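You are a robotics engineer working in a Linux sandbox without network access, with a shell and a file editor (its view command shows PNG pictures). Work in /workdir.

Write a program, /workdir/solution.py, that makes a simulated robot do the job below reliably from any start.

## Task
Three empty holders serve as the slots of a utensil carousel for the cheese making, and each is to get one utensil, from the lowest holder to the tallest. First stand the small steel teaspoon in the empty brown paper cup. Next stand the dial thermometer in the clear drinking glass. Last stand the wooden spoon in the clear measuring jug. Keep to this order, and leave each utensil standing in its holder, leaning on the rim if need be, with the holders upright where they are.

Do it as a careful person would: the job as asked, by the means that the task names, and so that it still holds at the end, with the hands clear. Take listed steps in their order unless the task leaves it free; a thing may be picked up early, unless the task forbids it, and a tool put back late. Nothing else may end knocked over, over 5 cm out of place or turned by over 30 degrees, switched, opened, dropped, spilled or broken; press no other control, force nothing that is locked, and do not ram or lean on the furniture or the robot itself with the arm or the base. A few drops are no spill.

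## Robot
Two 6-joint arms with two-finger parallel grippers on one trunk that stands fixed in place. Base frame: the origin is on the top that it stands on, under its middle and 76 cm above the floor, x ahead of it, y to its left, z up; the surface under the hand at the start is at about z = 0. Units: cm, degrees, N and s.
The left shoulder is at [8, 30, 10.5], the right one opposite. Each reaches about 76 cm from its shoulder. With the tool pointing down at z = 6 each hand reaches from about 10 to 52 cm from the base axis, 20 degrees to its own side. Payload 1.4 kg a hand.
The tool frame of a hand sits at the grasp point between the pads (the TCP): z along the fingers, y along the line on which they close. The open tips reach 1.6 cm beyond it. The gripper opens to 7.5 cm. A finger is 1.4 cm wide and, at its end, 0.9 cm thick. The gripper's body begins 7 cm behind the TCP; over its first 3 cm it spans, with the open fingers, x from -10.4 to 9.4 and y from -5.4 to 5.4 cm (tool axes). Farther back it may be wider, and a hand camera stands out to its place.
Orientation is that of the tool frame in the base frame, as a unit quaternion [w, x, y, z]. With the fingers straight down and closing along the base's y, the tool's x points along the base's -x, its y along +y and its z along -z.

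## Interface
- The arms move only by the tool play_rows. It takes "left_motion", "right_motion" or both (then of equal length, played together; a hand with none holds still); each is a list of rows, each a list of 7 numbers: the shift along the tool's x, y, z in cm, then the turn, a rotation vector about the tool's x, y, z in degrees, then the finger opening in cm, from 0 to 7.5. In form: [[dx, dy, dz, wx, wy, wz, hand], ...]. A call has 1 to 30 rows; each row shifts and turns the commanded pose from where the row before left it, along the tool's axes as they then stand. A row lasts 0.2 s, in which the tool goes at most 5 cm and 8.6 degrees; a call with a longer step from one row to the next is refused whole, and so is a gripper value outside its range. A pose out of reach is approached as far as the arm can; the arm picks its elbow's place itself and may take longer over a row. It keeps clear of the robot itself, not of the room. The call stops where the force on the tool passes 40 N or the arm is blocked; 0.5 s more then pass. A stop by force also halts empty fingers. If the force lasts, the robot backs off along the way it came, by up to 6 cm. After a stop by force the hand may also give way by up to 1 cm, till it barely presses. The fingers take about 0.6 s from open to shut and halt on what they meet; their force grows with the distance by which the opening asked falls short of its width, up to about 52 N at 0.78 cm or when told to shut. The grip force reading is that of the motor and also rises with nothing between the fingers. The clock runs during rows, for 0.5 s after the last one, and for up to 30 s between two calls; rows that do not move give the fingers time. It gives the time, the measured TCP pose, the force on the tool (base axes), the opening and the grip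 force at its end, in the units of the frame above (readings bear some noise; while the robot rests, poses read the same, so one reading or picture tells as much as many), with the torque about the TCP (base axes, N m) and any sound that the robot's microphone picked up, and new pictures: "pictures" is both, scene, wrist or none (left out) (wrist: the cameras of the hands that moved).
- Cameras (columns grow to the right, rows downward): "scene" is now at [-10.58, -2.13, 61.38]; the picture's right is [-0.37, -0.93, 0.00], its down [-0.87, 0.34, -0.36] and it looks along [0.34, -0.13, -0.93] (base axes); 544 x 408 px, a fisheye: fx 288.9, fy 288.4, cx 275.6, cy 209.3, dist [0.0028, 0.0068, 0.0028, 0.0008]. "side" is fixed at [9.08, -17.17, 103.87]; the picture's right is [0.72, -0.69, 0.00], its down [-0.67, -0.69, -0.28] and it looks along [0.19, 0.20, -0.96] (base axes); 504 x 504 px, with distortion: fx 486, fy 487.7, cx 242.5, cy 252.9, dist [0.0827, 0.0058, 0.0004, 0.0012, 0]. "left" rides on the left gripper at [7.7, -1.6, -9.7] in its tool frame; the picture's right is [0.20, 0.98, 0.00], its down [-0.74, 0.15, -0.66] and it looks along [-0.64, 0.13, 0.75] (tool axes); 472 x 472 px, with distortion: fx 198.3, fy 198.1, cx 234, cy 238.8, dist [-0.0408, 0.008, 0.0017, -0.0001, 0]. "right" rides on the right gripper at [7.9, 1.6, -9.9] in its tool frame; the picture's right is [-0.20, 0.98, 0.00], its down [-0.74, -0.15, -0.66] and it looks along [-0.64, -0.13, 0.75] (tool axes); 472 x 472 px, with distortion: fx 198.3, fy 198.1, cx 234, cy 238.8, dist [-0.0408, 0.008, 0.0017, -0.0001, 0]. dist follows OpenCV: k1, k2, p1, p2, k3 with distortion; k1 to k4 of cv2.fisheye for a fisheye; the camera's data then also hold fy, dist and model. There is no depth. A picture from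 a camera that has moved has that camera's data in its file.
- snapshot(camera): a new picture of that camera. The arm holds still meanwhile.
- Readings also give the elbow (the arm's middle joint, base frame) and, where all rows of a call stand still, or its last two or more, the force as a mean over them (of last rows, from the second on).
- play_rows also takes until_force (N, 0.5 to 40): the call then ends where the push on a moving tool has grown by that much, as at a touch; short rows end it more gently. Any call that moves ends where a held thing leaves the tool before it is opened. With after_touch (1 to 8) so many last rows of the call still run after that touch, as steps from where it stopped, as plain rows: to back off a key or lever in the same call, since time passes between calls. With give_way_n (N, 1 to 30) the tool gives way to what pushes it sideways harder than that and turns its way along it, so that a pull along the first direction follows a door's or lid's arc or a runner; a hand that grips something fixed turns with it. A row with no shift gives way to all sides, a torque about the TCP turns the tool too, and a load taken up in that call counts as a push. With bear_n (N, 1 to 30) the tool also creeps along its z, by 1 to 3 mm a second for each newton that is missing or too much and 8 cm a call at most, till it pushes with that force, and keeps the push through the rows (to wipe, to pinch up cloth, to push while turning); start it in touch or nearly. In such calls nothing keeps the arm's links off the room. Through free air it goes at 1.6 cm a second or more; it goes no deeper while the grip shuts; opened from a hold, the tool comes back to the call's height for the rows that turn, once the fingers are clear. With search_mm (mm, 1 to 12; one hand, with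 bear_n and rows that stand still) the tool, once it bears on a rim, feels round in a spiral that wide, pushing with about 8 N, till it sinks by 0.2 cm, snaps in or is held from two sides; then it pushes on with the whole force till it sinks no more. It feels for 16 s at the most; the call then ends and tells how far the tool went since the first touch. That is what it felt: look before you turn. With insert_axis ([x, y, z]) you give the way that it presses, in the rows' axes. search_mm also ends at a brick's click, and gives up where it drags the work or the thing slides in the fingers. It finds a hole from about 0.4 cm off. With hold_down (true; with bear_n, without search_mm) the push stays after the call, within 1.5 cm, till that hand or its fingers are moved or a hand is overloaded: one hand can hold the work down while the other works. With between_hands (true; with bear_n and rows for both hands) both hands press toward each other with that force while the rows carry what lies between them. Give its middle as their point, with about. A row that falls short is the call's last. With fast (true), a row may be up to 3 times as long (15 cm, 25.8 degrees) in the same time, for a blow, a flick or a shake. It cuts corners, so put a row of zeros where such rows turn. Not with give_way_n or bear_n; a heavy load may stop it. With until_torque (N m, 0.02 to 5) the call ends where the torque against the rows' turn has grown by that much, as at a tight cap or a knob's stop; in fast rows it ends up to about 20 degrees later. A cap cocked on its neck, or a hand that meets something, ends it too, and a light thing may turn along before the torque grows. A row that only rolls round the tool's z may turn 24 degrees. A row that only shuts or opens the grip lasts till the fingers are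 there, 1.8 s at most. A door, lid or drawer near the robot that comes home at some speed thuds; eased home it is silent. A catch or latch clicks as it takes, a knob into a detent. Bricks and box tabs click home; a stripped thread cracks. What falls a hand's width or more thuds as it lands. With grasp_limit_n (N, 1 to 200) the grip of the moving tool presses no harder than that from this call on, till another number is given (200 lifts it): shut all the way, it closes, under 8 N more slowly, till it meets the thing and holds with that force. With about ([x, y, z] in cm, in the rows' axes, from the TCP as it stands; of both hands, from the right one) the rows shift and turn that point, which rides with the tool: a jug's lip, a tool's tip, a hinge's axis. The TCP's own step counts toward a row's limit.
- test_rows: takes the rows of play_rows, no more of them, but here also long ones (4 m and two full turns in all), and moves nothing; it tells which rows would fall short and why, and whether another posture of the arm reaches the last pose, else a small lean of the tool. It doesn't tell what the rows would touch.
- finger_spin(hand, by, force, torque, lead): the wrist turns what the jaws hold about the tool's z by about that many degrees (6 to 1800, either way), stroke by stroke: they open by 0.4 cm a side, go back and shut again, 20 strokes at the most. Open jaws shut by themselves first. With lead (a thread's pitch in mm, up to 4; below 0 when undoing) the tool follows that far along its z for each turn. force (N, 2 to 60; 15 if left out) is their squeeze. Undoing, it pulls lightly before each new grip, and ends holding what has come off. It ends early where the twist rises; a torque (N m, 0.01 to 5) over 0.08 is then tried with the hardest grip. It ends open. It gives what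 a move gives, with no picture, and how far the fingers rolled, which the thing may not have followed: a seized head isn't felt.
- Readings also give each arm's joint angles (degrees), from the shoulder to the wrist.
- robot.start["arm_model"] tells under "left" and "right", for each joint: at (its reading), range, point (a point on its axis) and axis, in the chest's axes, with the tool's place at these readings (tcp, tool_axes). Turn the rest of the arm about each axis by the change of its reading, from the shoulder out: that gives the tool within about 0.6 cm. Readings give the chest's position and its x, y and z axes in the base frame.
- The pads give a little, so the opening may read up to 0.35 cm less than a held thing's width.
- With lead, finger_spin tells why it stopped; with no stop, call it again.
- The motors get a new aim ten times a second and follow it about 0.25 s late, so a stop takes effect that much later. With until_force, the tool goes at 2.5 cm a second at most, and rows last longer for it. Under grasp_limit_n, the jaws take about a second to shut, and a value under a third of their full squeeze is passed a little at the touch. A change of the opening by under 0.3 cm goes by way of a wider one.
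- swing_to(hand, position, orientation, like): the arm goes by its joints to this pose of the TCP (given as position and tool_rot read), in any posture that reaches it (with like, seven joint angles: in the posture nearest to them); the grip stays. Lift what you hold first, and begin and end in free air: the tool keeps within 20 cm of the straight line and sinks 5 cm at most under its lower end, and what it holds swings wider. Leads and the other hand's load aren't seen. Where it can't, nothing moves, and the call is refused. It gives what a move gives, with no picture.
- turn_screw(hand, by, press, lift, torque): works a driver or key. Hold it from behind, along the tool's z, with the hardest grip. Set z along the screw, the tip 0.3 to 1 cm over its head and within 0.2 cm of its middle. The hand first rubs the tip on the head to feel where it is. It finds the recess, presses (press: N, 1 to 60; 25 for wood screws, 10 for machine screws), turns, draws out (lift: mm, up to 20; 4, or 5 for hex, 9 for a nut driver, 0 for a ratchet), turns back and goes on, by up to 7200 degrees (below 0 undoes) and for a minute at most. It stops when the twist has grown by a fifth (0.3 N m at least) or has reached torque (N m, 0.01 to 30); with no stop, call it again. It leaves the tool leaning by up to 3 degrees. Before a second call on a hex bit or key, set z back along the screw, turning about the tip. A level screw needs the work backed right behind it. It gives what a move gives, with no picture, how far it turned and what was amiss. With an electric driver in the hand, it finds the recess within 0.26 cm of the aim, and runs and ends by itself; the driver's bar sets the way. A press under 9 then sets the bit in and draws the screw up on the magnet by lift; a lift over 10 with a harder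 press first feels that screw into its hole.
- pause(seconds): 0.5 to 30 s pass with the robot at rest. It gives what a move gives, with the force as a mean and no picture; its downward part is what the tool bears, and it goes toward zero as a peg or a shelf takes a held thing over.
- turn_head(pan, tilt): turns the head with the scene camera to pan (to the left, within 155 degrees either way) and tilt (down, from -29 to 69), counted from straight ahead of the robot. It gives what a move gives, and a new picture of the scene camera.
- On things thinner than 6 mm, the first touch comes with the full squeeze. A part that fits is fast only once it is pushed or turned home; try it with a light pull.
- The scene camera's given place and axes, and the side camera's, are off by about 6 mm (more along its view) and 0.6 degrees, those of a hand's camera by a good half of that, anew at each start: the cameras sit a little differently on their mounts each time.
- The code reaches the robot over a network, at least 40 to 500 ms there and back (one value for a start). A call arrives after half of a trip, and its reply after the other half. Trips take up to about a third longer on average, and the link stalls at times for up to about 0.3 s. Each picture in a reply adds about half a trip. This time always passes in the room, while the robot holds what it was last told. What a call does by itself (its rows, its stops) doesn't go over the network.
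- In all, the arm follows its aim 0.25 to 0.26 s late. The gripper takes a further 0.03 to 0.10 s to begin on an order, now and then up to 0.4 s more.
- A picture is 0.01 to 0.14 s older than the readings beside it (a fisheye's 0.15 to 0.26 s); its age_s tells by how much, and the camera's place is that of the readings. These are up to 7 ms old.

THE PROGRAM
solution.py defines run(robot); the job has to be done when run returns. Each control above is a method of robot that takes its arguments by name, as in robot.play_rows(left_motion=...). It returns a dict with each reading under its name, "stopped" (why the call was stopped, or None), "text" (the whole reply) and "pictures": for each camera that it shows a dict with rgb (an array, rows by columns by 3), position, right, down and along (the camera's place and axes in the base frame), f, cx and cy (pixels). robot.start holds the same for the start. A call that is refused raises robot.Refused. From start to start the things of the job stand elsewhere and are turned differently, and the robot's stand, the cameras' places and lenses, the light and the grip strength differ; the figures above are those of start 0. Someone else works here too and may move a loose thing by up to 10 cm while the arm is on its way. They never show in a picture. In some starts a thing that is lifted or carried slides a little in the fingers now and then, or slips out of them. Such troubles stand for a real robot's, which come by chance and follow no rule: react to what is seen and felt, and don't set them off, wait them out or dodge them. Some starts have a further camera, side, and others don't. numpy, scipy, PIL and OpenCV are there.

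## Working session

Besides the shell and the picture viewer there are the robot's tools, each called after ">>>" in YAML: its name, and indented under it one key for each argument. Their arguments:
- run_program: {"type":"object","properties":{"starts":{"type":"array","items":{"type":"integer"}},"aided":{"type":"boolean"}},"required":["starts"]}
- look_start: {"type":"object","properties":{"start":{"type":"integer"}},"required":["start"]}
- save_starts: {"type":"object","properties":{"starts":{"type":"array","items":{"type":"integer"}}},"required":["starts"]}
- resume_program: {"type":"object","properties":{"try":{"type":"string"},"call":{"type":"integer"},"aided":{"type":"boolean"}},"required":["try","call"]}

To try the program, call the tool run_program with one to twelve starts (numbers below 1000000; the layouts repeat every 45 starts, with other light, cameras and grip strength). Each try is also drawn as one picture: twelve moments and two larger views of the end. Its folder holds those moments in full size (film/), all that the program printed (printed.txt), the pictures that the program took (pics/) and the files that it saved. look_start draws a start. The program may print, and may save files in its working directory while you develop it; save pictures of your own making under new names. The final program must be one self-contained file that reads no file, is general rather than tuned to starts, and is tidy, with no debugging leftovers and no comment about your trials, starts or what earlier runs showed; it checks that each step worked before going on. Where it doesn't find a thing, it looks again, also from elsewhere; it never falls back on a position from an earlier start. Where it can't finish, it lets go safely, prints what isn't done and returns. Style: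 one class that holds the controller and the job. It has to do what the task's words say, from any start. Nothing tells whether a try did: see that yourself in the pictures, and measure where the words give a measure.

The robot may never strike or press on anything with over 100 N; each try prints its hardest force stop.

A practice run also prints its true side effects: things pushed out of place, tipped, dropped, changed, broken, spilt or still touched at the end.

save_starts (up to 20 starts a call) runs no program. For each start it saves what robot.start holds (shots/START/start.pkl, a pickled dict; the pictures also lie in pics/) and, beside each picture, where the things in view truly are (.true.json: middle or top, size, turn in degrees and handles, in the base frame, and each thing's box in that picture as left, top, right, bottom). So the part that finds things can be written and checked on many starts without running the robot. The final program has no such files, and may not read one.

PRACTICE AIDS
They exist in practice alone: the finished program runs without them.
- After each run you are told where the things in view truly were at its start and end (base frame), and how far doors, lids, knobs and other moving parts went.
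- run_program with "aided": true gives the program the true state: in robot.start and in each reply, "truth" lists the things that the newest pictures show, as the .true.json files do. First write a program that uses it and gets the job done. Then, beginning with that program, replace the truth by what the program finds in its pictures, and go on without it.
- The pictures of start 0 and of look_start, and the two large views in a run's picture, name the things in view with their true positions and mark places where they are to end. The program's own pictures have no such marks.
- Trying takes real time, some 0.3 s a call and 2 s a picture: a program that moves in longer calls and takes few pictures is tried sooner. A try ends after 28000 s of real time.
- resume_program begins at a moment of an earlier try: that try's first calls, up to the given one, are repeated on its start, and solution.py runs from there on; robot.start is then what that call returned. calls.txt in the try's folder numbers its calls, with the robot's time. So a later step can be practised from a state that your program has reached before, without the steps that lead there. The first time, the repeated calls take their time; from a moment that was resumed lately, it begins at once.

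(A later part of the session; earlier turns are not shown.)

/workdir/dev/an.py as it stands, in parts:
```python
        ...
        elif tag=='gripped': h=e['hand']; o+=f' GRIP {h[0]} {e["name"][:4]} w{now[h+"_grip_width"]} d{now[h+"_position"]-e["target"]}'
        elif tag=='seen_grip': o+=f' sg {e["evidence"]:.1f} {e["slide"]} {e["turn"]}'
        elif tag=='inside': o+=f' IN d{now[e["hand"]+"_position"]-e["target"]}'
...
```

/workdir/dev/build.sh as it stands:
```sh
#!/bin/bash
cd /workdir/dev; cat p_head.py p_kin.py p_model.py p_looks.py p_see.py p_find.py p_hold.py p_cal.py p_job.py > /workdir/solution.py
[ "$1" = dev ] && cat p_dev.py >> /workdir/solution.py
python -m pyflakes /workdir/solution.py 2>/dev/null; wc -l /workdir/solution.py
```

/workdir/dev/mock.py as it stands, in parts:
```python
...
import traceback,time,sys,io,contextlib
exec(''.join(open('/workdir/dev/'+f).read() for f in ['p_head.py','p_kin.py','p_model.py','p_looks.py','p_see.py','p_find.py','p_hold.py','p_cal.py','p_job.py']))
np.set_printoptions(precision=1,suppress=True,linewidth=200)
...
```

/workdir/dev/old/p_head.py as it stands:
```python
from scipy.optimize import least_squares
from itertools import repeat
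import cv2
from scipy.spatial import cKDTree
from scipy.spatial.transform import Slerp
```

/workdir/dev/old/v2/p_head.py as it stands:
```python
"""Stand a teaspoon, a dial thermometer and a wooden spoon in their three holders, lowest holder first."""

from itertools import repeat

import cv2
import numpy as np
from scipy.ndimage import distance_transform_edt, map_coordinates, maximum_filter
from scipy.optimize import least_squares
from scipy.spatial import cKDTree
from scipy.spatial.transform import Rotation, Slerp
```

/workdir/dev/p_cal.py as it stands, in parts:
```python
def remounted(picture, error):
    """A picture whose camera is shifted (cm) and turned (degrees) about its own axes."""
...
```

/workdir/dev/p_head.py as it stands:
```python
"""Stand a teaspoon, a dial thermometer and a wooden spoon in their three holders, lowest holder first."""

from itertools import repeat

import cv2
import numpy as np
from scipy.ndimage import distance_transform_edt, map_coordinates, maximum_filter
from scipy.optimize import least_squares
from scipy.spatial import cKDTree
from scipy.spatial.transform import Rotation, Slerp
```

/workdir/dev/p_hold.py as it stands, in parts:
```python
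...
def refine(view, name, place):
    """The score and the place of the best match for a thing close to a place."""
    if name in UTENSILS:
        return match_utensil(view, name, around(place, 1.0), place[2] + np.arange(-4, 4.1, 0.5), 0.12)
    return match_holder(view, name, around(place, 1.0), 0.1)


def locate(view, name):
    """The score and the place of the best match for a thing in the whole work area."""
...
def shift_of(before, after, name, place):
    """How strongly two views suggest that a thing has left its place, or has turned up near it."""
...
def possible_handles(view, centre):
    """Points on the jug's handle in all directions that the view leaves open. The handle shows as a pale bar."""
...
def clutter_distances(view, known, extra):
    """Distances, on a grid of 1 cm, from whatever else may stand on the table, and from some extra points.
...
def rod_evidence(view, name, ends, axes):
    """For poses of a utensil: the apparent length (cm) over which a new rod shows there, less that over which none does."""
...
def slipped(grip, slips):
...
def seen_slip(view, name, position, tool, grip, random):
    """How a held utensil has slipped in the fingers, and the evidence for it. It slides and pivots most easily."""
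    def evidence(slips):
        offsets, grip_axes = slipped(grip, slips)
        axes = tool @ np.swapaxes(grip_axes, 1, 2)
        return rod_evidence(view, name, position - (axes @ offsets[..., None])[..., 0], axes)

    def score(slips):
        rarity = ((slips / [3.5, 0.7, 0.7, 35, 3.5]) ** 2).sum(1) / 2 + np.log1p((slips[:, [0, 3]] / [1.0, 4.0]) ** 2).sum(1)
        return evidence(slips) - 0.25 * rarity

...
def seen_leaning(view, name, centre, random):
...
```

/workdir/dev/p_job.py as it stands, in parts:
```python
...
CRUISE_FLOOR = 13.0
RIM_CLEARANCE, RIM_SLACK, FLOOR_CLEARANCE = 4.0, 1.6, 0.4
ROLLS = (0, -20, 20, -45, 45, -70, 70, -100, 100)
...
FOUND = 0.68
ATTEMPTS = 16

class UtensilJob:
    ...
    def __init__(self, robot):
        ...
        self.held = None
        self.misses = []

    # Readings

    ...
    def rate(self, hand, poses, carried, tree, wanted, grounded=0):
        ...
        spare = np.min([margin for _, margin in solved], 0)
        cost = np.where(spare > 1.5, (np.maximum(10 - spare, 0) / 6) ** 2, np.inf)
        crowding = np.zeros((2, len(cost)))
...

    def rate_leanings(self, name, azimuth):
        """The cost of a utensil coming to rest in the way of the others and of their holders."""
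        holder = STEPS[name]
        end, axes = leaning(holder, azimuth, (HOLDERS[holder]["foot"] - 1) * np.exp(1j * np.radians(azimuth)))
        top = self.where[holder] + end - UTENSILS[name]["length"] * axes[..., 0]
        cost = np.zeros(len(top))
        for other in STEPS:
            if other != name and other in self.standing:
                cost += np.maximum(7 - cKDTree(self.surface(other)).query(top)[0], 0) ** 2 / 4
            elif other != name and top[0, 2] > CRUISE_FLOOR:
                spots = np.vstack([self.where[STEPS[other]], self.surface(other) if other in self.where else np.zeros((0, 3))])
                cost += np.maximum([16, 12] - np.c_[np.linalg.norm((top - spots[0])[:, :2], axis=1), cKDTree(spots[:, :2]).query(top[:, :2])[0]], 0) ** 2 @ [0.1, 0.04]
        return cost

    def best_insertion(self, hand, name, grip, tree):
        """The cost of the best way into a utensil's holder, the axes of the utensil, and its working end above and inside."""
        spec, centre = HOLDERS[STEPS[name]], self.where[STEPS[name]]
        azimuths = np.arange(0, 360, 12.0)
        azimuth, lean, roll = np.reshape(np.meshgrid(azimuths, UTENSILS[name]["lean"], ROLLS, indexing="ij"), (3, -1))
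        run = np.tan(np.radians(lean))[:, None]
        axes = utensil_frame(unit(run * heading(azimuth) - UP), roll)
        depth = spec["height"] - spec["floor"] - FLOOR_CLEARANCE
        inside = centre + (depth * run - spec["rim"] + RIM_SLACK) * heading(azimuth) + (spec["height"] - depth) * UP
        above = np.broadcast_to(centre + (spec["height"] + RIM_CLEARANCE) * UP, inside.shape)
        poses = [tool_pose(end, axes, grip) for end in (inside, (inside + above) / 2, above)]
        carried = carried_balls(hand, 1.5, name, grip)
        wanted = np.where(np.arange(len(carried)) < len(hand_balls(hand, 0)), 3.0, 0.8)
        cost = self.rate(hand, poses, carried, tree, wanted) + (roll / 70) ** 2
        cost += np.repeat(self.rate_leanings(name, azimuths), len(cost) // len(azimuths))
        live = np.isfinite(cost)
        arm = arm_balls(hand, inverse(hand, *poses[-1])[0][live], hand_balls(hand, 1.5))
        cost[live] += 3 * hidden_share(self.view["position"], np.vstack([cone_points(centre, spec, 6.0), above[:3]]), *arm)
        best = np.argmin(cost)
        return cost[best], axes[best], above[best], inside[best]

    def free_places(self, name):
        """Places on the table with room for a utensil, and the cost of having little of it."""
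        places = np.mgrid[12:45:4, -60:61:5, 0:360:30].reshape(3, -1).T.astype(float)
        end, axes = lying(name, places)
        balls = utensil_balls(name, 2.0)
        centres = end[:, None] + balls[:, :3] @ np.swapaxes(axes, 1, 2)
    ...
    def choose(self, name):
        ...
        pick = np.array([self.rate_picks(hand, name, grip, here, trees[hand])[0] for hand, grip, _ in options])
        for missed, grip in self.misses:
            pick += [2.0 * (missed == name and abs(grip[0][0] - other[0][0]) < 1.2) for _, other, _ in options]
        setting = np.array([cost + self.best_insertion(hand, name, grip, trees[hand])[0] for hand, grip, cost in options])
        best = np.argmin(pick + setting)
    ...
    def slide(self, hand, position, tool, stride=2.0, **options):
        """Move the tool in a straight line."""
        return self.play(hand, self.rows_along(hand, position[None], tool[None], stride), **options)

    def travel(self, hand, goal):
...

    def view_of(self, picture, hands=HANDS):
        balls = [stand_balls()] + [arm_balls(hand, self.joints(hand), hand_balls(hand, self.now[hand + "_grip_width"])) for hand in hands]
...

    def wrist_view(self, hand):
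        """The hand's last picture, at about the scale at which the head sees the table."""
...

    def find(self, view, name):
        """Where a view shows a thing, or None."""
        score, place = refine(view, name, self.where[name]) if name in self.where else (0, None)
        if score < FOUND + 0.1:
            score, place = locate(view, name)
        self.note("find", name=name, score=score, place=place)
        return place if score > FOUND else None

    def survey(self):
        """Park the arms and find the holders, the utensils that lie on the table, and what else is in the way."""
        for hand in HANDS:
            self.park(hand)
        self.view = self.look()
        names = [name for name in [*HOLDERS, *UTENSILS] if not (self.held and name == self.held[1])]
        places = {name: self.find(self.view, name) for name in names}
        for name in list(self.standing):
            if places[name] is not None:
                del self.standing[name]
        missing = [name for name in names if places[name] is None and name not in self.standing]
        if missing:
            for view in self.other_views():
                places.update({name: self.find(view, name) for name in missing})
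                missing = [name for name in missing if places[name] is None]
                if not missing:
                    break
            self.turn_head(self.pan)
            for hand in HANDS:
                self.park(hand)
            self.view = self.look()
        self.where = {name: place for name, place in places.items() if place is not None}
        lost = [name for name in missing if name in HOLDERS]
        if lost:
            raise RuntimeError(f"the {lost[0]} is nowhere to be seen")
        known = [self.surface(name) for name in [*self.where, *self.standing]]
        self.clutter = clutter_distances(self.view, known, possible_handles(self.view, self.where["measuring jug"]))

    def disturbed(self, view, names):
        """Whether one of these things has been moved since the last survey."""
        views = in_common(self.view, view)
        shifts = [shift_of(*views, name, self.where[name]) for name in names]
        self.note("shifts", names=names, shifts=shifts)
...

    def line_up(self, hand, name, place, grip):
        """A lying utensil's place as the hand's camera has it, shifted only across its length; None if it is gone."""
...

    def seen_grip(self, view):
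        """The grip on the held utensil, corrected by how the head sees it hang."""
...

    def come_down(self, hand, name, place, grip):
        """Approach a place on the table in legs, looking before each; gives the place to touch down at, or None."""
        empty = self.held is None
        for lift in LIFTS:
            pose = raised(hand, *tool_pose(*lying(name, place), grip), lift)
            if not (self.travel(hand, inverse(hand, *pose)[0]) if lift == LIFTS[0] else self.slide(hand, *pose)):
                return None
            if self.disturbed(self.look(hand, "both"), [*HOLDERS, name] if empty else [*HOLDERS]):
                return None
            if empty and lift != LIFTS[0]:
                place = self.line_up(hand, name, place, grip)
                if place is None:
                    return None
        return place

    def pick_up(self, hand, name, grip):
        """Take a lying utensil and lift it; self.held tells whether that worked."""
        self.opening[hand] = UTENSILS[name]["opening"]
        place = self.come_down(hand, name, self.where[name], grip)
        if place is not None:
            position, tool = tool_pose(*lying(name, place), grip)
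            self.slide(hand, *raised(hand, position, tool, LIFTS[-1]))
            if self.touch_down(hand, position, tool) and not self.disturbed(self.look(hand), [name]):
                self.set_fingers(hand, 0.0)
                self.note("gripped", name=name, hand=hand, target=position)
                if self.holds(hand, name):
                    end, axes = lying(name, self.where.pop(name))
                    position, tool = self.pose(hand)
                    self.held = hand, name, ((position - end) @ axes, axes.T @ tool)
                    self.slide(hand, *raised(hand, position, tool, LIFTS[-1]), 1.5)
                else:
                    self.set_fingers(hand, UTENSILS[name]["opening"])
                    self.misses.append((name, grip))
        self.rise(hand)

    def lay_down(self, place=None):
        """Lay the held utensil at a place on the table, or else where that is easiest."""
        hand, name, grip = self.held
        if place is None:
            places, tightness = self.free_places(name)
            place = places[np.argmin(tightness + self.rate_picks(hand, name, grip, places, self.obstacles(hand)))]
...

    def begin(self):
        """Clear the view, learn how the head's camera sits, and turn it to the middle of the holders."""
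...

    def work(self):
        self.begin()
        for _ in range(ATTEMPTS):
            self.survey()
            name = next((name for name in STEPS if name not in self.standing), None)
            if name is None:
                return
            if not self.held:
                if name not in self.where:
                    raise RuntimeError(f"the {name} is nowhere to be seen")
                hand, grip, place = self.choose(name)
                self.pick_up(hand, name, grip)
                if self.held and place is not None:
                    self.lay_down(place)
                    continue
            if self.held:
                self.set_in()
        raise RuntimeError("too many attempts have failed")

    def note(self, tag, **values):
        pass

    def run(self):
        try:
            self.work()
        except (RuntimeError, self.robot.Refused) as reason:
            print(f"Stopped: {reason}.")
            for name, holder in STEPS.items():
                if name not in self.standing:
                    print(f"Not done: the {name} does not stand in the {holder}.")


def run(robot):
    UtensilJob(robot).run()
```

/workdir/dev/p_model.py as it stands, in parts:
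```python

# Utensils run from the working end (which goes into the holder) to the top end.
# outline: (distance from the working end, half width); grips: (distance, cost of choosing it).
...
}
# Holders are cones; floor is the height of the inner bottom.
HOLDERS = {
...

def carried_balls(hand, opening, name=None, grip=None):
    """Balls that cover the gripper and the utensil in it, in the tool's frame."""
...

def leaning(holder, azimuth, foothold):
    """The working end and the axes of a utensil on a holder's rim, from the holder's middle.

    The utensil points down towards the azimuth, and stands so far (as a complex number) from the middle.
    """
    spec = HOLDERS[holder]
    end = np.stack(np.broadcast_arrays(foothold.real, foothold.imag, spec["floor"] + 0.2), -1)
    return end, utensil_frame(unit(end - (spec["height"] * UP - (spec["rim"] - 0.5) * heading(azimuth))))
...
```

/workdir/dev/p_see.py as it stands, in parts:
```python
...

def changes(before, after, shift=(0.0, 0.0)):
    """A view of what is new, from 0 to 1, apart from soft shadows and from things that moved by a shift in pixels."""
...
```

View /tmp/a.png

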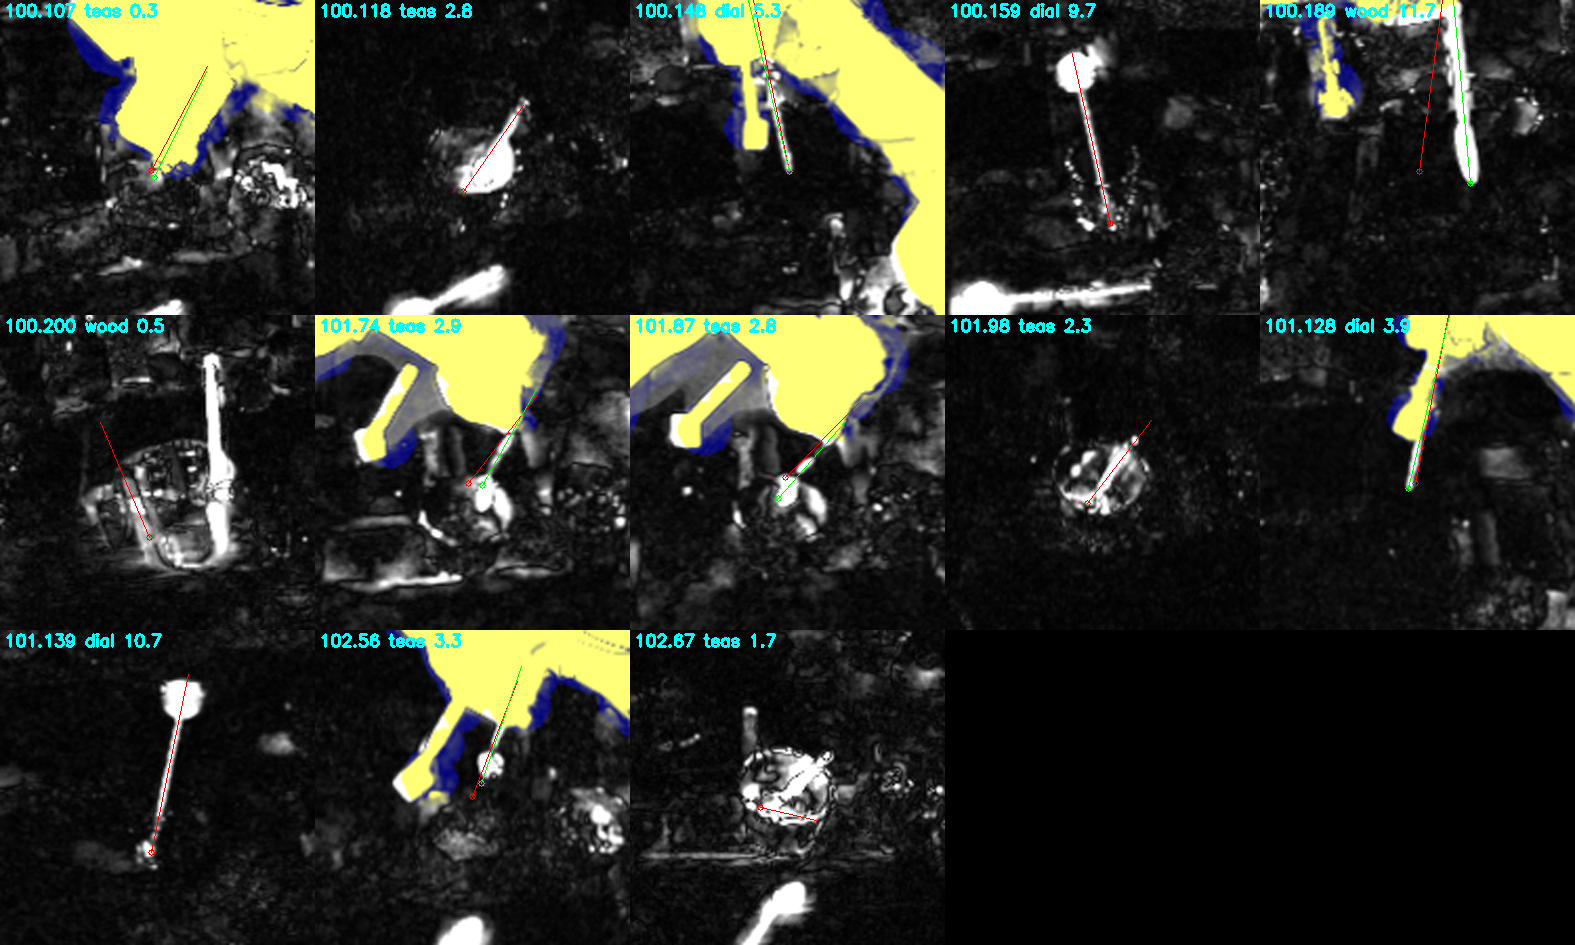

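```bash
cd /workdir/dev; cat > ed.py <<'E'
def sub(f,a,b):
    s=open(f).read(); assert s.count(a)==1,(f,s.count(a),a); open(f,'w').write(s.replace(a,b))
def between(f,a,b,new):
    s=open(f).read(); i=s.index(a); j=s.index(b,i) if b else len(s); open(f,'w').write(s[:i]+new+s[j:])
E
python - <<'E'
from ed import *
between('p_model.py','# Utensils run from','# Holders are cones','''# Utensils run from the working end (which goes into the holder) to the top end. They are let go at one of
# their leans, with some slack to the rim and a small drop to the holder's floor.
# outline: (distance from the working end, half width); grips: (distance, cost of choosing it).
UTENSILS = {
    "teaspoon": dict(
        length=14.0, neck=4.7, balance=5.5, opening=3.4, held=(0.15, 1.3), leans=(24, 33), slack=3.4, drop=1.6,
        outline=[(0, 0.3), (0.7, 1.0), (2.2, 1.45), (3.8, 1.1), (4.7, 0.3), (14, 0.5)],
        grips=[(9.3, 0.0), (11.3, 1.0), (7.3, 2.0)]),
    "dial thermometer": dict(
        length=24.5, neck=19.3, balance=18.0, opening=3.4, held=(0.08, 0.6), leans=(30, 33), slack=1.6, drop=0.4,
        outline=[(0, 0.2), (19.3, 0.25), (20.3, 1.9), (22, 2.5), (23.7, 1.9), (24.5, 0.4)],
        grips=[(17.3, 0.0), (15.0, 1.5), (12.5, 3.0)]),
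    "wooden spoon": dict(
        length=29.9, neck=8.6, balance=12.0, opening=4.0, held=(0.7, 1.5), leans=(14, 22), slack=2.5, drop=0.9,
        outline=[(0, 0.4), (1.2, 1.7), (4, 2.4), (6.8, 1.7), (8.6, 0.5), (29.9, 0.5)],
        grips=[(18.5, 0.0), (21.5, 0.5), (25.0, 1.5), (16.0, 0.8), (12.5, 2.0)]),
}
''')
sub('p_hold.py','''    """How a held utensil has slipped in the fingers, and the evidence for it. It slides and pivots most easily."""
''','''    """How a held utensil has slipped in the fingers, and the evidence for it. It mostly slides and pivots downward."""
    overhang = -grip[0][0] - UTENSILS[name]["balance"]
    down = np.array([4.0, 0.7, 0.7, 40 if overhang > -2 else 10, 3.0])
    up = np.array([1.2, 0.7, 0.7, 40 if overhang < 2 else 10, 3.0])

''')
sub('p_hold.py','''((slips / [3.5, 0.7, 0.7, 35, 3.5]) ** 2).sum(1) / 2 + np.log1p((slips[:, [0, 3]] / [1.0, 4.0]) ** 2).sum(1)
        return evidence(slips) - 0.25 * rarity''','''((slips / np.where(slips < 0, down, up)) ** 2).sum(1) / 2
        rarity += 0.7 * np.log1p((slips[:, [0, 3]] / [1.0, 4.0]) ** 2).sum(1)
        return evidence(slips) - 0.3 * rarity''')
f='p_job.py'
sub(f,'RIM_CLEARANCE, RIM_SLACK, FLOOR_CLEARANCE = 4.0, 1.6, 0.4','RIM_CLEARANCE = 4.0')
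sub(f,'ATTEMPTS = 16','ALARM = 0.45\nATTEMPTS = 20')
sub(f,'        self.misses = []\n','        self.misses = []\n        self.alarm, self.calm = 0.0, ALARM\n')
sub(f,'cost = np.where(spare > 1.5, (np.maximum(10 - spare, 0) / 6) ** 2, np.inf)','cost = np.where(spare > 2, (np.maximum(11 - spare, 0) / 5) ** 2, np.inf)')
between(f,'    def rate_leanings','    def free_places','''    def rate_leanings(self, name, azimuth):
        """The cost of a utensil coming to rest in the way of the others and of their holders."""
        end, axes = leaning(STEPS[name], azimuth)
        tops = self.where[STEPS[name]] + end - UTENSILS[name]["length"] * axes[..., 0]

        def crowding(points, wanted, dimensions):
            return np.maximum(wanted - cKDTree(points[:, :dimensions]).query(tops[:, :dimensions])[0], 0) ** 2

        cost = np.zeros(len(tops))
        for other in set(STEPS) - {name}:
            if other in self.standing:
                cost += crowding(self.surface(other), 7, 3) / 4
            elif tops[0, 2] > CRUISE_FLOOR:
                cost += crowding(self.where[STEPS[other]][None], 16, 2) / 10
                cost += crowding(self.surface(other), 12, 2) / 25 if other in self.where else 0
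        return cost

    def rate_sight(self, hand, name, end, axes, grip):
        """The cost of the head seeing a held utensil, the plane in which it pivots, or its holder badly."""
        eye, (position, tool) = self.view["position"], tool_pose(end, axes, grip)
        arm = arm_balls(hand, inverse(hand, position, tool)[0], hand_balls(hand, 1.5))
        shaft = end[:, None] - np.array([-1.5, 0, 1.5, 3, 5])[:, None] * axes[:, None, :, 0]
        wall = cone_points(self.where[STEPS[name]], HOLDERS[STEPS[name]], 6.0)
        edge_on = np.maximum(1 - np.abs((tool[..., 1] * unit(end - eye)).sum(-1)) / 0.6, 0)
        overhang = min(abs(grip[0][0] + UTENSILS[name]["balance"]) / 3, 1)
        return 6 * hidden_share(eye, shaft, *arm) + 2.5 * hidden_share(eye, wall, *arm) + (1 + 2 * overhang) * edge_on

    def best_insertion(self, hand, name, grip, tree):
        """The cost of the best way into a utensil's holder, the axes of the utensil, and its working end above and inside."""
        utensil, holder, centre = UTENSILS[name], HOLDERS[STEPS[name]], self.where[STEPS[name]]
        azimuths = np.arange(0, 360, 12.0)
        azimuth, lean, roll = np.reshape(np.meshgrid(azimuths, utensil["leans"], ROLLS, indexing="ij"), (3, -1))
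        run = np.tan(np.radians(lean))[:, None]
        axes = utensil_frame(unit(run * heading(azimuth) - UP), roll)
        depth = holder["height"] - holder["floor"] - utensil["drop"]
        foothold = (depth * run - holder["rim"] + utensil["slack"]) * heading(azimuth)
        inside = centre + foothold + (holder["height"] - depth) * UP
        above = centre + foothold / 2 + (holder["height"] + RIM_CLEARANCE) * UP
        poses = [tool_pose(end, axes, grip) for end in (inside, (inside + above) / 2, above)]
        carried = carried_balls(hand, 1.5, name, grip)
        wanted = np.where(np.arange(len(carried)) < len(hand_balls(hand, 0)), 3.0, 0.8)
        cost = self.rate(hand, poses, carried, tree, wanted) + (roll / 70) ** 2
        cost += np.repeat(self.rate_leanings(name, azimuths), len(cost) // len(azimuths))
        live = np.isfinite(cost)
        cost[live] += self.rate_sight(hand, name, above[live], axes[live], grip)
        best = np.argmin(cost)
        return cost[best], axes[best], above[best], inside[best]

''')
sub(f,'''        for missed, grip in self.misses:
            pick += [2.0 * (missed == name and abs(grip[0][0] - other[0][0]) < 1.2) for _, other, _ in options]
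''','''        for missed_hand, missed in self.misses:
            pick += [(hand == missed_hand) * (1 + 2 * (np.trace(grip[1].T @ missed[1]) > 2.9)) + (abs(grip[0][0] - missed[0][0]) < 1.2)
                     for hand, grip, _ in options]
''')
sub(f,'''        """Move the tool in a straight line."""
        return self.play(hand, self.rows_along(hand, position[None], tool[None], stride), **options)
''','''        """Move the tool in a straight line; tells whether it got there."""
        ran = self.play(hand, self.rows_along(hand, position[None], tool[None], stride), **options)
        return ran and np.linalg.norm(self.pose(hand)[0] - position) < 1.5
''')
between(f,'    def view_of','    def wrist_view','''    def view_of(self, picture):
        balls = [stand_balls()]
        balls += [arm_balls(hand, self.joints(hand), hand_balls(hand, self.now[hand + "_grip_width"])) for hand in HANDS]
        return study(picture, *(np.concatenate(part) for part in zip(*balls)))

    def look(self, hand="left", pictures="scene"):
        """Take new pictures with the robot at rest; gives the head's view."""
        self.set_fingers(hand, self.opening[hand], pictures=pictures)
        return self.view_of(remounted(self.now["pictures"]["scene"], self.mount))

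    def past_load(self, view):
        """A view without the utensil that is being held."""
        if self.held is None:
            return view
        hand, name, grip = self.held
        return without_utensil(view, name, *held_pose(*self.pose(hand), grip))

''')
between(f,'    def find(self','    def line_up','''    def find(self, view, name):
        """Where a view shows a holder, or a utensil lying on the table, or None."""
        if name in self.standing:
            end, axes = self.standing[name]
            view = without_utensil(view, name, self.where[STEPS[name]] + end, axes)
        score, place = refine(view, name, self.where[name]) if name in self.where else (0, None)
        if score < FOUND + 0.1:
            score, place = locate(view, name)
        self.note("find", name=name, score=score, place=place)
        return place if score > FOUND else None

    def seek(self, names):
        """Note where these things are, looking from elsewhere for those that neither show nor stand in a holder."""
        places = {name: self.find(self.past_load(self.view), name) for name in names}
        missing = [name for name in names if places[name] is None and name not in self.standing]
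        if missing:
            for view in self.other_views():
                places.update({name: self.find(self.past_load(view), name) for name in missing if places[name] is None})
                if all(places[name] is not None for name in missing):
                    break
            self.turn_head(self.pan)
            self.view = self.clear_view()
        for name, place in places.items():
            if place is not None:
                self.where[name] = place
                self.standing.pop(name, None)
            elif name in HOLDERS:
                raise RuntimeError(f"the {name} is nowhere to be seen")
            else:
                self.where.pop(name, None)

    def clear_view(self):
        for hand in HANDS:
            self.park(hand)
        return self.look()

    def check_standing(self, name, before, old_centre):
        """Note whether, and how, a utensil that has left the hand shows in its holder, which was empty before."""
        centre, rim = self.where[STEPS[name]], HOLDERS[STEPS[name]]["height"] * UP
        shift = project(self.view, centre + rim) - project(self.view, old_centre + rim)
        pose, evidence = seen_leaning(changes(before, self.view, shift), name, centre, self.random)
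        self.note("standing", name=name, evidence=evidence, end=centre + pose[0], axis=pose[1][:, 0])
        self.standing.pop(name, None)
        if evidence > 0.08 * UTENSILS[name]["length"]:
            self.standing[name] = pose

    def survey(self, taken=None):
        """Park the arms and find the holders, the utensils, and what else is in the way; taken has left the table."""
        before, old = self.view, dict(self.where)
        self.view = self.clear_view()
        self.seek(HOLDERS)
        if taken and not self.held:
            self.check_standing(taken, before, old[STEPS[taken]])
        self.seek([name for name in UTENSILS if not (self.held and name == taken)])
        if all(np.linalg.norm((self.where.get(name, np.inf) - place)[:2]) < 1.5 for name, place in old.items()):
            self.calm = max(self.calm, self.alarm + 0.1) if self.alarm > self.calm else self.calm
        known = [self.surface(name) for name in [*self.where, *self.standing]]
        handles = possible_handles(self.view, self.where["measuring jug"])
        self.clutter = clutter_distances(self.past_load(self.view), known, handles)

    def disturbed(self, view, names):
        """Whether one of these things seems to have been moved since the last survey."""
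        view = self.past_load(view)
        views = cut_down(self.view, view["shown"]), cut_down(view, self.view["shown"])
        shifts = [shift_of(*views, name, self.where[name]) for name in names]
        self.note("shifts", names=names, shifts=shifts)
        self.alarm = max(shifts)
        return self.alarm > self.calm

''')
between(f,'    def seen_grip','    # Steps','')
between(f,'    def come_down','    def begin','''    def come_down(self, hand, name, place, grip):
        """Approach a place on the table in legs, looking before each; gives the place to touch down at, or None."""
        empty = self.held is None
        for lift in LIFTS:
            pose = raised(hand, *tool_pose(*lying(name, place), grip), lift)
            if not (self.travel(hand, inverse(hand, *pose)[0]) if lift == LIFTS[0] else self.slide(hand, *pose)):
                return None
            if self.disturbed(self.look(hand, "both"), [*HOLDERS, name] if empty else [*HOLDERS]):
                return None
            if empty and lift != LIFTS[0]:
                place = self.line_up(hand, name, place, grip)
                if place is None:
                    return None
        return place

    def pick_up(self, hand, name, grip):
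        """Take a lying utensil and lift it; tells whether the fingers got hold of it."""
        self.opening[hand] = UTENSILS[name]["opening"]
        place, taken = self.come_down(hand, name, self.where[name], grip), False
        if place is not None:
            position, tool = tool_pose(*lying(name, place), grip)
            self.slide(hand, *raised(hand, position, tool, LIFTS[-1]))
            if self.touch_down(hand, position, tool) and not self.disturbed(self.look(hand), [name]):
                self.play(hand, [[*(-0.25 * UP @ tool), 0, 0, 0, self.opening[hand]]])
                self.set_fingers(hand, 0.0)
                self.note("gripped", name=name, hand=hand, target=position)
                taken = self.holds(hand, name)
                if taken:
                    self.view = without_utensil(self.view, name, *lying(name, self.where.pop(name)))
                    self.held = hand, name, grip
                    self.slide(hand, *raised(hand, position, tool, LIFTS[-1]), 1.5)
                else:
                    self.set_fingers(hand, UTENSILS[name]["opening"])
        if not taken and self.alarm <= self.calm:
            self.misses.append((hand, grip))
        self.rise(hand)
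        return taken

    def lay_down(self, place=None):
        """Lay the held utensil at a place on the table, or else at one of the easiest."""
        hand, name, grip = self.held
        if place is None:
            places, tightness = self.free_places(name)
            cost = tightness + self.rate_picks(hand, name, grip, places, self.obstacles(hand)) + self.random.random(len(places))
            if not np.isfinite(cost).any():
                raise RuntimeError(f"there is no place to lay the {name} down")
            place = places[np.argmin(cost)]
        if self.come_down(hand, name, place, grip) is not None:
            self.touch_down(hand, *tool_pose(*lying(name, place), grip))
            self.held = None
            self.set_fingers(hand, UTENSILS[name]["opening"])
        self.rise(hand)

    def aim(self):
        """Bring the held utensil over its holder, allowing for how the head sees it hang.

        Gives its axes and its working end above and inside the holder, or None if that has to be begun anew.
        """
        hand, name, grip = self.held
        way = None
        for _ in range(6):
            if way is None:
                cost, *way = self.best_insertion(hand, name, grip, self.obstacles(hand))
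                self.note("insertion", cost=cost, way=way)
                if not np.isfinite(cost):
                    break
                if not self.travel(hand, inverse(hand, *tool_pose(way[1], way[0], grip))[0]):
                    return None
            view = self.look(hand)
            if not self.held:
                return None
            slip, evidence = seen_slip(changes(self.view, view), name, *self.pose(hand), grip, self.random)
            self.note("slip", slip=slip, evidence=evidence)
            self.held = hand, name, slipped(grip, slip)
            if self.disturbed(view, [*HOLDERS]):
                self.held = hand, name, grip
                return None
            grip = self.held[2]
            position, tool = tool_pose(way[1], way[0], grip)
            miss = np.linalg.norm(held_pose(*self.pose(hand), grip)[0] - way[1])
            if abs(slip[3]) > 8 or miss > 3.5 or inverse(hand, *tool_pose(way[2], way[0], grip))[1] < 1:
                way = None
            elif not self.slide(hand, position, tool, 1.0):
                return None
            elif miss < 1.3:
                return way
        self.lay_down()

    def set_in(self):
        """Stand the held utensil in its holder, unless something turns out to be amiss."""
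        way = self.aim()
        if way is None:
            return
        (hand, name, grip), (axes, above, inside) = self.held, way
        position, tool = tool_pose(inside, axes, grip)
        if self.slide(hand, position + 2.0 * UP, tool, 1.2):
            self.slide(hand, position, tool, 0.5, until_force=8)
            self.note("inside", name=name, hand=hand, target=position, end=inside, axes=axes)
            if not self.disturbed(self.look(hand), [STEPS[name]]):
                self.held = None
        if self.held:
            self.slide(hand, *tool_pose(above, axes, grip))
            return
        self.set_fingers(hand, 1.8)
        self.set_fingers(hand, 4.5)
        position, tool = self.pose(hand)
        self.slide(hand, position - 4 * tool[:, 2] + 1.0 * UP, tool)
        self.standing[name] = leaning(STEPS[name], np.degrees(np.arctan2(axes[1, 0], axes[0, 0])))

''')
between(f,'    def work(self)','    def note','''    def work(self):
        """Go through the steps in their order; each try at one ends with a survey that tells how things stand."""
        self.begin()
        self.survey()
        for _ in range(ATTEMPTS):
            name = next((name for name in STEPS if name not in self.standing), None)
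            if name is None:
                return
            taken, place = self.held is not None, None
            if not taken:
                if name not in self.where:
                    raise RuntimeError(f"the {name} is nowhere to be seen")
                hand, grip, place = self.choose(name)
                taken = self.pick_up(hand, name, grip)
            if self.held and place is not None:
                self.lay_down(place)
            elif self.held:
                self.set_in()
            self.survey(name if taken else None)
            if name in self.standing:
                self.misses, self.calm = [], ALARM
        raise RuntimeError("too many attempts have failed")

    def let_go(self):
        """Lay down what is held, and take the hands away."""
        for _ in range(3):
            if self.held:
                self.calm = np.inf
                self.lay_down()
        for hand in HANDS:
            self.rise(hand)
            self.park(hand)

''')
between(f,'    def run(self)','def run(robot)','''    def run(self):
        for stage in (self.work, self.let_go):
            try:
                stage()
            except (RuntimeError, self.robot.Refused) as reason:
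                print(f"Stopped: {reason}.")
        for name, holder in STEPS.items():
            if name not in self.standing:
                print(f"Not done: the {name} does not stand in the {holder}.")


''')
sub('p_model.py','''def leaning(holder, azimuth, foothold):
    """The working end and the axes of a utensil on a holder's rim, from the holder's middle.

    The utensil points down towards the azimuth, and stands so far (as a complex number) from the middle.
    """
    spec = HOLDERS[holder]
''','''def leaning(holder, azimuth, foothold=None):
    """The working end and the axes of a utensil on a holder's rim, from the holder's middle.

    The utensil points down towards the azimuth. It stands at a foothold (a complex number), or else near the wall.
    """
    spec = HOLDERS[holder]
    if foothold is None:
        foothold = (spec["foot"] - 1) * np.exp(1j * np.radians(azimuth))
''')
sub('p_model.py','''def carried_balls(''','''def held_pose(position, tool, grip):
    """The working end and the axes of a utensil in a grip."""
    axes = tool @ np.swapaxes(grip[1], -1, -2)
    return position - (axes @ grip[0][..., None])[..., 0], axes


def carried_balls(''')
sub('p_hold.py','''        offsets, grip_axes = slipped(grip, slips)
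        axes = tool @ np.swapaxes(grip_axes, 1, 2)
        return rod_evidence(view, name, position - (axes @ offsets[..., None])[..., 0], axes)
''','''        return rod_evidence(view, name, *held_pose(position, tool, slipped(grip, slips)))
''')
sub('p_see.py','def changes(','''def without_utensil(view, name, end, axes):
    balls = utensil_balls(name, 0.8)
    return cut_down(view, clear_of(view, end + balls[:, :3] @ axes.T, balls[:, 3] + 0.7))


def changes(''')
sub('an.py',"""        elif tag=='seen_grip'""","""        elif tag=='slip': o+=f' SLIP {e["evidence"]:.1f} {e["slip"]}'
        elif tag=='seen_grip'""")
E
./build.sh dev; cat mock.py
```

```text
1243 /workdir/solution.py
from common import *
import traceback,time,sys,io,contextlib
exec(''.join(open('/workdir/dev/'+f).read() for f in ['p_head.py','p_kin.py','p_model.py','p_looks.py','p_see.py','p_find.py','p_hold.py','p_cal.py','p_job.py']))
np.set_printoptions(precision=1,suppress=True,linewidth=200)
class Mock:
    Refused=KeyboardInterrupt
    def __init__(s,n):
        d,s.T,s.A=load(n); s.start=d; s.st=dict(d,stopped=None); s.rows=0; s.worst=99; s.jump=0; s.name=None; s.bad=''
    def play_rows(s,left_motion=None,right_motion=None,**k):
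        s.st=dict(s.st)
        for h,rows in(('left',left_motion),('right',right_motion)):
            if rows is None: continue
            assert len(rows)<=30
            p=np.array(s.st[h+'_position'],float); w,x,y,z=s.st[h+'_tool_rot']; R=Rotation.from_quat([x,y,z,w]).as_matrix()
            q0=inverse(h,p,R)[0]
            for r in rows:
                assert np.linalg.norm(r[:3])<=5 and np.linalg.norm(r[3:6])<=8.6,r
                p=p+R@r[:3]; R=R@Rotation.from_rotvec(r[3:6],degrees=True).as_matrix(); s.rows+=1
                q,m=inverse(h,p,R)
                if m<0.5 and m<s.worst: s.bad=f'{[f.name for f in traceback.extract_stack()[-5:-2]]} {q} {p}'
                s.worst=min(s.worst,m); s.jump=max(s.jump,np.abs(q-q0).max()); q0=q
                if k.get('until_force') and p[2]<1.9: break
            x,y,z,w=Rotation.from_matrix(R).as_quat()
            s.st[h+'_position']=p; s.st[h+'_tool_rot']=[w,x,y,z]; s.st[h+'_joint angles']=np.insert(q*SENSE[h]+[0,0,0,0,90,0],2,0); s.st[h+'_grip_width']=rows[-1][6] or np.mean(UTENSILS[s.name]['held'])
        return s.st
    def turn_head(s,**k): return s.st
def truth_place(t):
    p=np.array([*t['centre'][:2],t['yaw']],float)
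    if t['name']=='measuring jug': p[:2]-=1.4*heading(t['yaw'])[:2]
    return p*([1,1,0] if t['name'] in HOLDERS else 1)
mount_error=lambda p: np.zeros(6)
class J(UtensilJob):
    def __init__(s,r):
        super().__init__(r); s.true={n:truth_place(r.T[n]) for n in [*HOLDERS,*UTENSILS]}; s.out=''
        s.view=dict(position=np.array([-12,0,62.]))
        solid=np.zeros((80,175,33),bool); P=[jug_handle(s.true['measuring jug'],np.array([r.T['measuring jug']['yaw']]))[0]]
        if 'paper cup of salt' in r.T: P.append(cone_points(np.r_[r.T['paper cup of salt']['centre'][:2],0],HOLDERS['paper cup']))
        solid[tuple(np.int32(np.round(np.vstack(P)-CLUTTER_CORNER)).clip(0).T)]=True; s.C=distance_transform_edt(~solid)-0.5
    def survey(s):
        for h in HANDS: s.park(h)
        s.where={n:p for n,p in s.true.items() if n not in s.standing and not(s.held and s.held[1]==n)}; s.clutter=s.C
    def look(s,*a): return s.view
    def disturbed(s,*a): return False
    def line_up(s,h,n,place,g): s.robot.name=n; return place
    def seen_grip(s,v): return s.held[2]
    def find(s,v,n): return s.true[n]
    def seen_standing(s,b,a,n,c): return s.standing[n]
    def lay_down(s,place=None): n=s.held[1]; super().lay_down(place); s.true[n]=place; s.out+=f' LAY{place}'
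    def route(s,h,g,c):
        t0=time.time(); p=super().route(h,g,c)
        if p is None: s.out+=f' NOWAY{c}({time.time()-t0:.0f}s)'
        return p
    def note(s,tag,**v):
        if tag=='choose': s.out+=' | c%.1f (%.1f %.1f %.1f)'%(v['cost'],v['pick'],v['setting'],v['direct'])
        if tag=='insertion': s.out+=' '+s.held[0][0]+' d%.0f i%.1f az%.0f'%(-s.held[2][0][0],v['cost'],np.degrees(np.arctan2(-v['axes'][1,0],-v['axes'][0,0])))
def one(n):
    m=Mock(n); j=J(m); t0=time.time(); f=io.StringIO()
    with contextlib.redirect_stdout(f): j.run()
    return f'{n} rows{m.rows} m{m.worst:.0f} j{m.jump:.0f} {time.time()-t0:.0f}s {j.out} {m.bad} {f.getvalue()[:80]!r}'
if __name__=='__main__':
    from multiprocessing import Pool
    with Pool(2) as p:
        for o in p.imap(one,[int(a) for a in sys.argv[1:]] or range(45)): print(o,flush=True)
```

```bash
cd /workdir/dev; python - <<'E'
from ed import *
f='p_job.py'
sub(f,'''        if name in self.standing:
            end, axes = self.standing[name]
            view = without_utensil(view, name, self.where[STEPS[name]] + end, axes)
''','''        if name in UTENSILS:
            for other, (end, axes) in self.standing.items():
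                view = without_utensil(view, other, self.where[STEPS[other]] + end, axes)
''')
sub(f,'''            self.calm = max(self.calm, self.alarm + 0.1) if self.alarm > self.calm else self.calm
''','''            self.calm = self.alarm + 0.1 if self.alarm > self.calm else self.calm
        self.alarm = 0.0
''')
sub(f,'        self.misses = []\n        self.alarm','        self.misses, self.blocked = [], []\n        self.alarm')
sub(f,'self.misses, self.calm = [], ALARM','self.misses, self.blocked, self.calm = [], [], ALARM')
sub(f,'''        live = np.isfinite(cost)
        cost[live] += self.rate_sight''','''        for tool in self.blocked:
            cost += 2.0 * ((poses[0][1] * tool).sum((1, 2)) > 2.8)
        live = np.isfinite(cost)
        cost[live] += self.rate_sight''')
sub(f,'''        if self.held:
            self.slide(hand, *tool_pose(above, axes, grip))
            return
''','''        if self.held:
            self.blocked.append(tool)
            self.slide(hand, *tool_pose(above, axes, grip))
            return
''')
sub(f,'''            elif not self.slide(hand, position, tool, 1.0):
                return None
''','''            elif not self.slide(hand, position, tool, 1.0):
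                self.blocked.append(tool)
                return None
''')
sub('mock.py','def survey(s):','def survey(s,t=None):')
between('mock.py','    def seen_grip','    def lay_down','')
sub('mock.py','mount_error=lambda p: np.zeros(6)','mount_error=lambda p: np.zeros(6)\nseen_slip=lambda *a:(np.zeros(5),5); changes=lambda *a:None; without_utensil=lambda v,*a:v')
sub('mock.py',"-v['axes'][1,0],-v['axes'][0,0]","-v['way'][0][1,0],-v['way'][0][0,0]")
sub('mock.py',"        if tag=='choose'","        if tag=='slip': p,R=s.pose(s.held[0]); s.out+=' o%.1f'%abs(R[:,1]@unit(p-s.view['position']))\n        if tag=='choose'")
sub('mock.py',"' | c%.1f (%.1f %.1f %.1f)'%(v['cost'],v['pick'],v['setting'],v['direct'])","' | c%.1f'%v['cost']")
sub('mock.py',"f' LAY{place}'","' LAY'")
sub('mock.py',"{n} rows{m.rows} m{m.worst:.0f} j{m.jump:.0f} {time.time()-t0:.0f}s {j.out} {m.bad} {f.getvalue()[:80]!r}","{n} m{m.worst:.0f} {time.time()-t0:.0f}s {j.out} {m.bad[:30]} {f.getvalue()[:80]}")
E
export OMP_NUM_THREADS=1 OPENBLAS_NUM_THREADS=1; time python mock.py
```

```text
0 m4 8s  | c0.0 r d10 i0.0 az84 o0.7 | c0.7 l d17 i0.4 az-0 o0.6 | c0.6 l d19 i0.4 az-120 o0.8  
1 m4 7s  | c2.1 r d10 i0.0 az36 o0.7 | c0.9 l d18 i0.4 az-0 o0.6 | c0.6 l d19 i0.4 az-120 o0.8  
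2 m5 10s  | c5.5 LAY | c0.0 l d9 i0.0 az-84 o0.7 | c1.3 r d18 i0.8 az132 o0.6 | c0.9 l d19 i0.7 az12 o0.7  
3 m5 7s  | c0.4 l d9 i0.0 az-84 o0.7 | c2.8 l d18 i2.4 az-168 o0.5 | c0.6 l d19 i0.4 az-120 o0.8  
4 m4 14s  | c5.4 LAY | c0.2 r d10 i0.0 az60 o0.7 | c5.8 LAY | c0.2 r d17 i0.1 az24 o0.7 | c1.2 r d18 i1.0 az156 o0.7  
5 m4 6s  | c0.4 r d10 i0.0 az60 o0.7 | c0.6 l d17 i0.4 az-72 o0.6 | c1.7 l d22 i0.1 az-48 o0.7  
6 m4 7s  | c0.4 l d9 i0.0 az-96 o0.7 | c2.6 r d15 i0.8 az-0 o0.7 | c0.6 l d19 i0.4 az-120 o0.8  
7 m4 6s  | c0.2 r d10 i0.0 az60 o0.8 | c2.1 l d18 i1.3 az-144 o0.6 | c0.6 l d19 i0.4 az-120 o0.8  
8 m4 12s  | c5.3 LAY | c0.0 l d10 i0.0 az-84 o0.7 | c1.5 r d17 i1.1 az120 o0.6 | c0.5 l d19 i0.3 az-72 o0.8  
9 m4 7s  | c0.2 l d9 i0.0 az-96 o0.7 | c1.2 l d17 i0.7 az12 o0.5 | c2.4 l d16 i0.4 az-60 o0.8  
10 m4 6s  | c0.1 l d9 i0.0 az-96 o0.8 | c3.1 r d17 i1.2 az-0 o1.0 | c0.6 l d19 i0.4 az-120 o0.8  
11 m5 11s  | c3.5 LAY | c0.1 l d9 i0.0 az-96 o0.8 | c0.4 r d17 i0.2 az12 o0.5 | c1.7 r d18 i1.6 az144 o0.7  
12 m4 6s  | c0.2 r d10 i0.0 az60 o0.7 | c0.6 l d17 i0.5 az12 o0.6 | c0.6 l d19 i0.4 az-108 o0.8  
13 m5 6s  | c1.8 l d9 i0.0 az-84 o0.7 | c3.2 l d18 i3.0 az-144 o0.6 | c0.5 l d19 i0.3 az-72 o0.8  
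14 m5 11s  | c3.5 LAY | c0.1 l d9 i0.0 az-96 o0.8 | c2.9 l d18 i2.1 az-144 o0.6 | c1.4 l d19 i1.3 az-144 o0.7  
15 m5 12s  | c0.2 r d10 i0.0 az60 o0.7 | c4.1 LAY | c0.7 r d17 i0.5 az-12 o0.6 | c1.5 l d19 i1.3 az-144 o0.7  
16 m1 11s  | c0.2 r d10 i0.0 az60 o0.7 | c4.1 LAY | c0.7 r d17 i0.6 az-12 o0.5 | c0.5 l d19 i0.3 az-72 o0.8  
17 m4 6s  | c0.2 r d9 i0.0 az60 o0.7 | c1.1 l d18 i0.9 az-144 o0.6 | c2.1 l d22 i1.0 az-120 o0.8  
18 m3 6s  | c2.6 r d10 i0.0 az36 o0.7 | c0.6 l d17 i0.4 az-12 o0.7 | c0.5 l d19 i0.4 az-60 o0.7  
19 m5 6s  | c0.2 l d10 i0.0 az-96 o0.7 | c0.2 r d17 i0.0 az48 o0.7 | c0.4 l d19 i0.1 az-24 o0.6  
20 m4 6s  | c0.2 l d10 i0.0 az-96 o0.8 | c1.5 r d18 i1.5 az-180 o0.5 | c0.6 l d19 i0.4 az-108 o0.8  
21 m5 9s  | c3.7 r d9 i2.1 az36 o0.8 | c3.1 r d15 i0.8 az12 o1.0 | c0.6 l d19 i0.4 az-120 o0.8  
22 m4 10s  | c0.2 l d9 i0.0 az-120 o0.8 | c3.1 r d17 i1.2 az-0 o1.0 | c0.6 l d19 i0.3 az-72 o0.7  
23 m6 6s  | c0.6 r d9 i0.0 az24 o0.7 | c1.8 r d17 i0.0 az36 o0.6 | c1.1 l d18 i1.0 az-144 o0.8  
24 m4 7s  | c1.0 r d9 i0.4 az60 o0.7 | c1.8 l d18 i1.1 az36 o0.6 | c1.1 l d22 i0.1 az-84 o0.8  
25 m4 9s  | c8.8 l d9 i2.2 az-72 o0.8 | c0.9 r d17 i0.1 az24 o0.6 | c0.5 l d19 i0.1 az-24 o0.8  
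26 m4 9s  | c0.1 l d10 i0.1 az-96 o0.7 | c2.4 l d15 i0.4 az-72 o0.7 | c4.1 l d19 i2.0 az-96 o0.7  
27 m4 6s  | c0.3 r d10 i0.0 az60 o0.8 | c1.7 r d17 i1.2 az-0 o1.0 | c1.7 r d18 i1.0 az156 o0.8  
28 m-2 10s  | c4.5 LAY | c0.2 l d10 i0.0 az-96 o0.7 | c2.8 r d15 i0.1 az36 o0.7 | c0.4 l d19 i0.1 az-72 o0.8 ['begin', 'rise', 'slide'] [ 0 
29 m2 11s  | c0.8 l d9 i0.0 az-84 o0.7 | c4.5 LAY | c1.1 r d17 i0.9 az-24 o0.4 | c0.5 l d19 i0.3 az-72 o0.8  
30 m5 5s  | c0.6 l d9 i0.0 az-48 o0.8 | c2.3 l d17 i1.0 az-84 o0.6 | c1.6 l d18 i1.4 az84 o0.6  
31 m5 5s  | c0.2 l d10 i0.0 az-60 o0.8 | c1.4 l d17 i0.0 az-12 o0.6 | c1.2 l d18 i1.0 az-84 o0.7  
32 m4 11s  | c0.9 l d9 i0.0 az-96 o0.8 | c4.2 LAY | c0.6 l d17 i0.4 az-0 o0.7 | c0.6 l d19 i0.4 az-108 o0.8  
33 m4 7s  | c1.9 r d12 i0.0 az36 o0.7 | c1.7 r d17 i1.2 az-0 o1.0 | c0.3 l d19 i0.1 az-36 o0.7  
34 m4 7s  | c2.6 l d10 i0.3 az-120 o0.7 | c3.4 r d17 i1.2 az-0 o0.9 | c0.6 l d19 i0.4 az-120 o0.8  
35 m3 12s  | c0.2 r d10 i0.0 az60 o0.7 | c3.6 LAY | c0.2 r d17 i0.0 az48 o0.7 | c0.4 l d19 i0.1 az-72 o0.8  
36 m4 6s  | c0.1 l d9 i0.0 az-96 o0.8 | c1.6 r d17 i1.2 az-0 o0.9 | c0.7 l d19 i0.4 az-108 o0.8  
37 m4 6s  | c0.7 l d9 i0.1 az-96 o0.7 | c2.1 r d17 i1.2 az-0 o1.0 | c1.1 r d18 i1.0 az156 o0.8  
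38 m4 6s  | c0.2 l d10 i0.0 az-96 o0.7 | c1.3 r d18 i1.2 az-84 o0.3 | c0.3 l d19 i0.1 az-60 o0.7  
39 m4 7s  | c0.2 r d10 i0.0 az60 o0.8 | c1.6 r d17 i0.1 az12 o0.6 | c0.6 l d19 i0.4 az-108 o0.8  
40 m4 6s  | c0.1 l d9 i0.0 az-96 o0.8 | c0.2 l d17 i0.0 az-48 o0.7 | c0.6 l d19 i0.3 az-48 o0.7  
41 m4 11s  | c0.2 r d10 i0.0 az60 o0.8 | c3.4 LAY | c0.2 r d17 i0.1 az12 o0.6 | c0.5 l d19 i0.3 az-72 o0.8  
42 m6 6s  | c0.2 l d9 i0.0 az-60 o0.8 | c1.6 l d17 i1.1 az-108 o0.7 | c0.6 l d19 i0.4 az-60 o0.7  
43 m4 11s  | c0.3 r d10 i0.0 az60 o0.8 | c3.5 LAY | c0.2 r d17 i0.1 az72 o0.7 | c0.6 l d19 i0.4 az-120 o0.8  
44 m4 6s  | c0.4 r d9 i0.0 az60 o0.8 | c3.4 r d15 i0.5 az72 o0.7 | c0.6 r d19 i0.4 az120 o0.7  
real	3m4.863s
user	6m0.390s
sys	0m2.476s
```

```bash
cd /workdir/dev; ./build.sh dev
```

```text
1248 /workdir/solution.py
```

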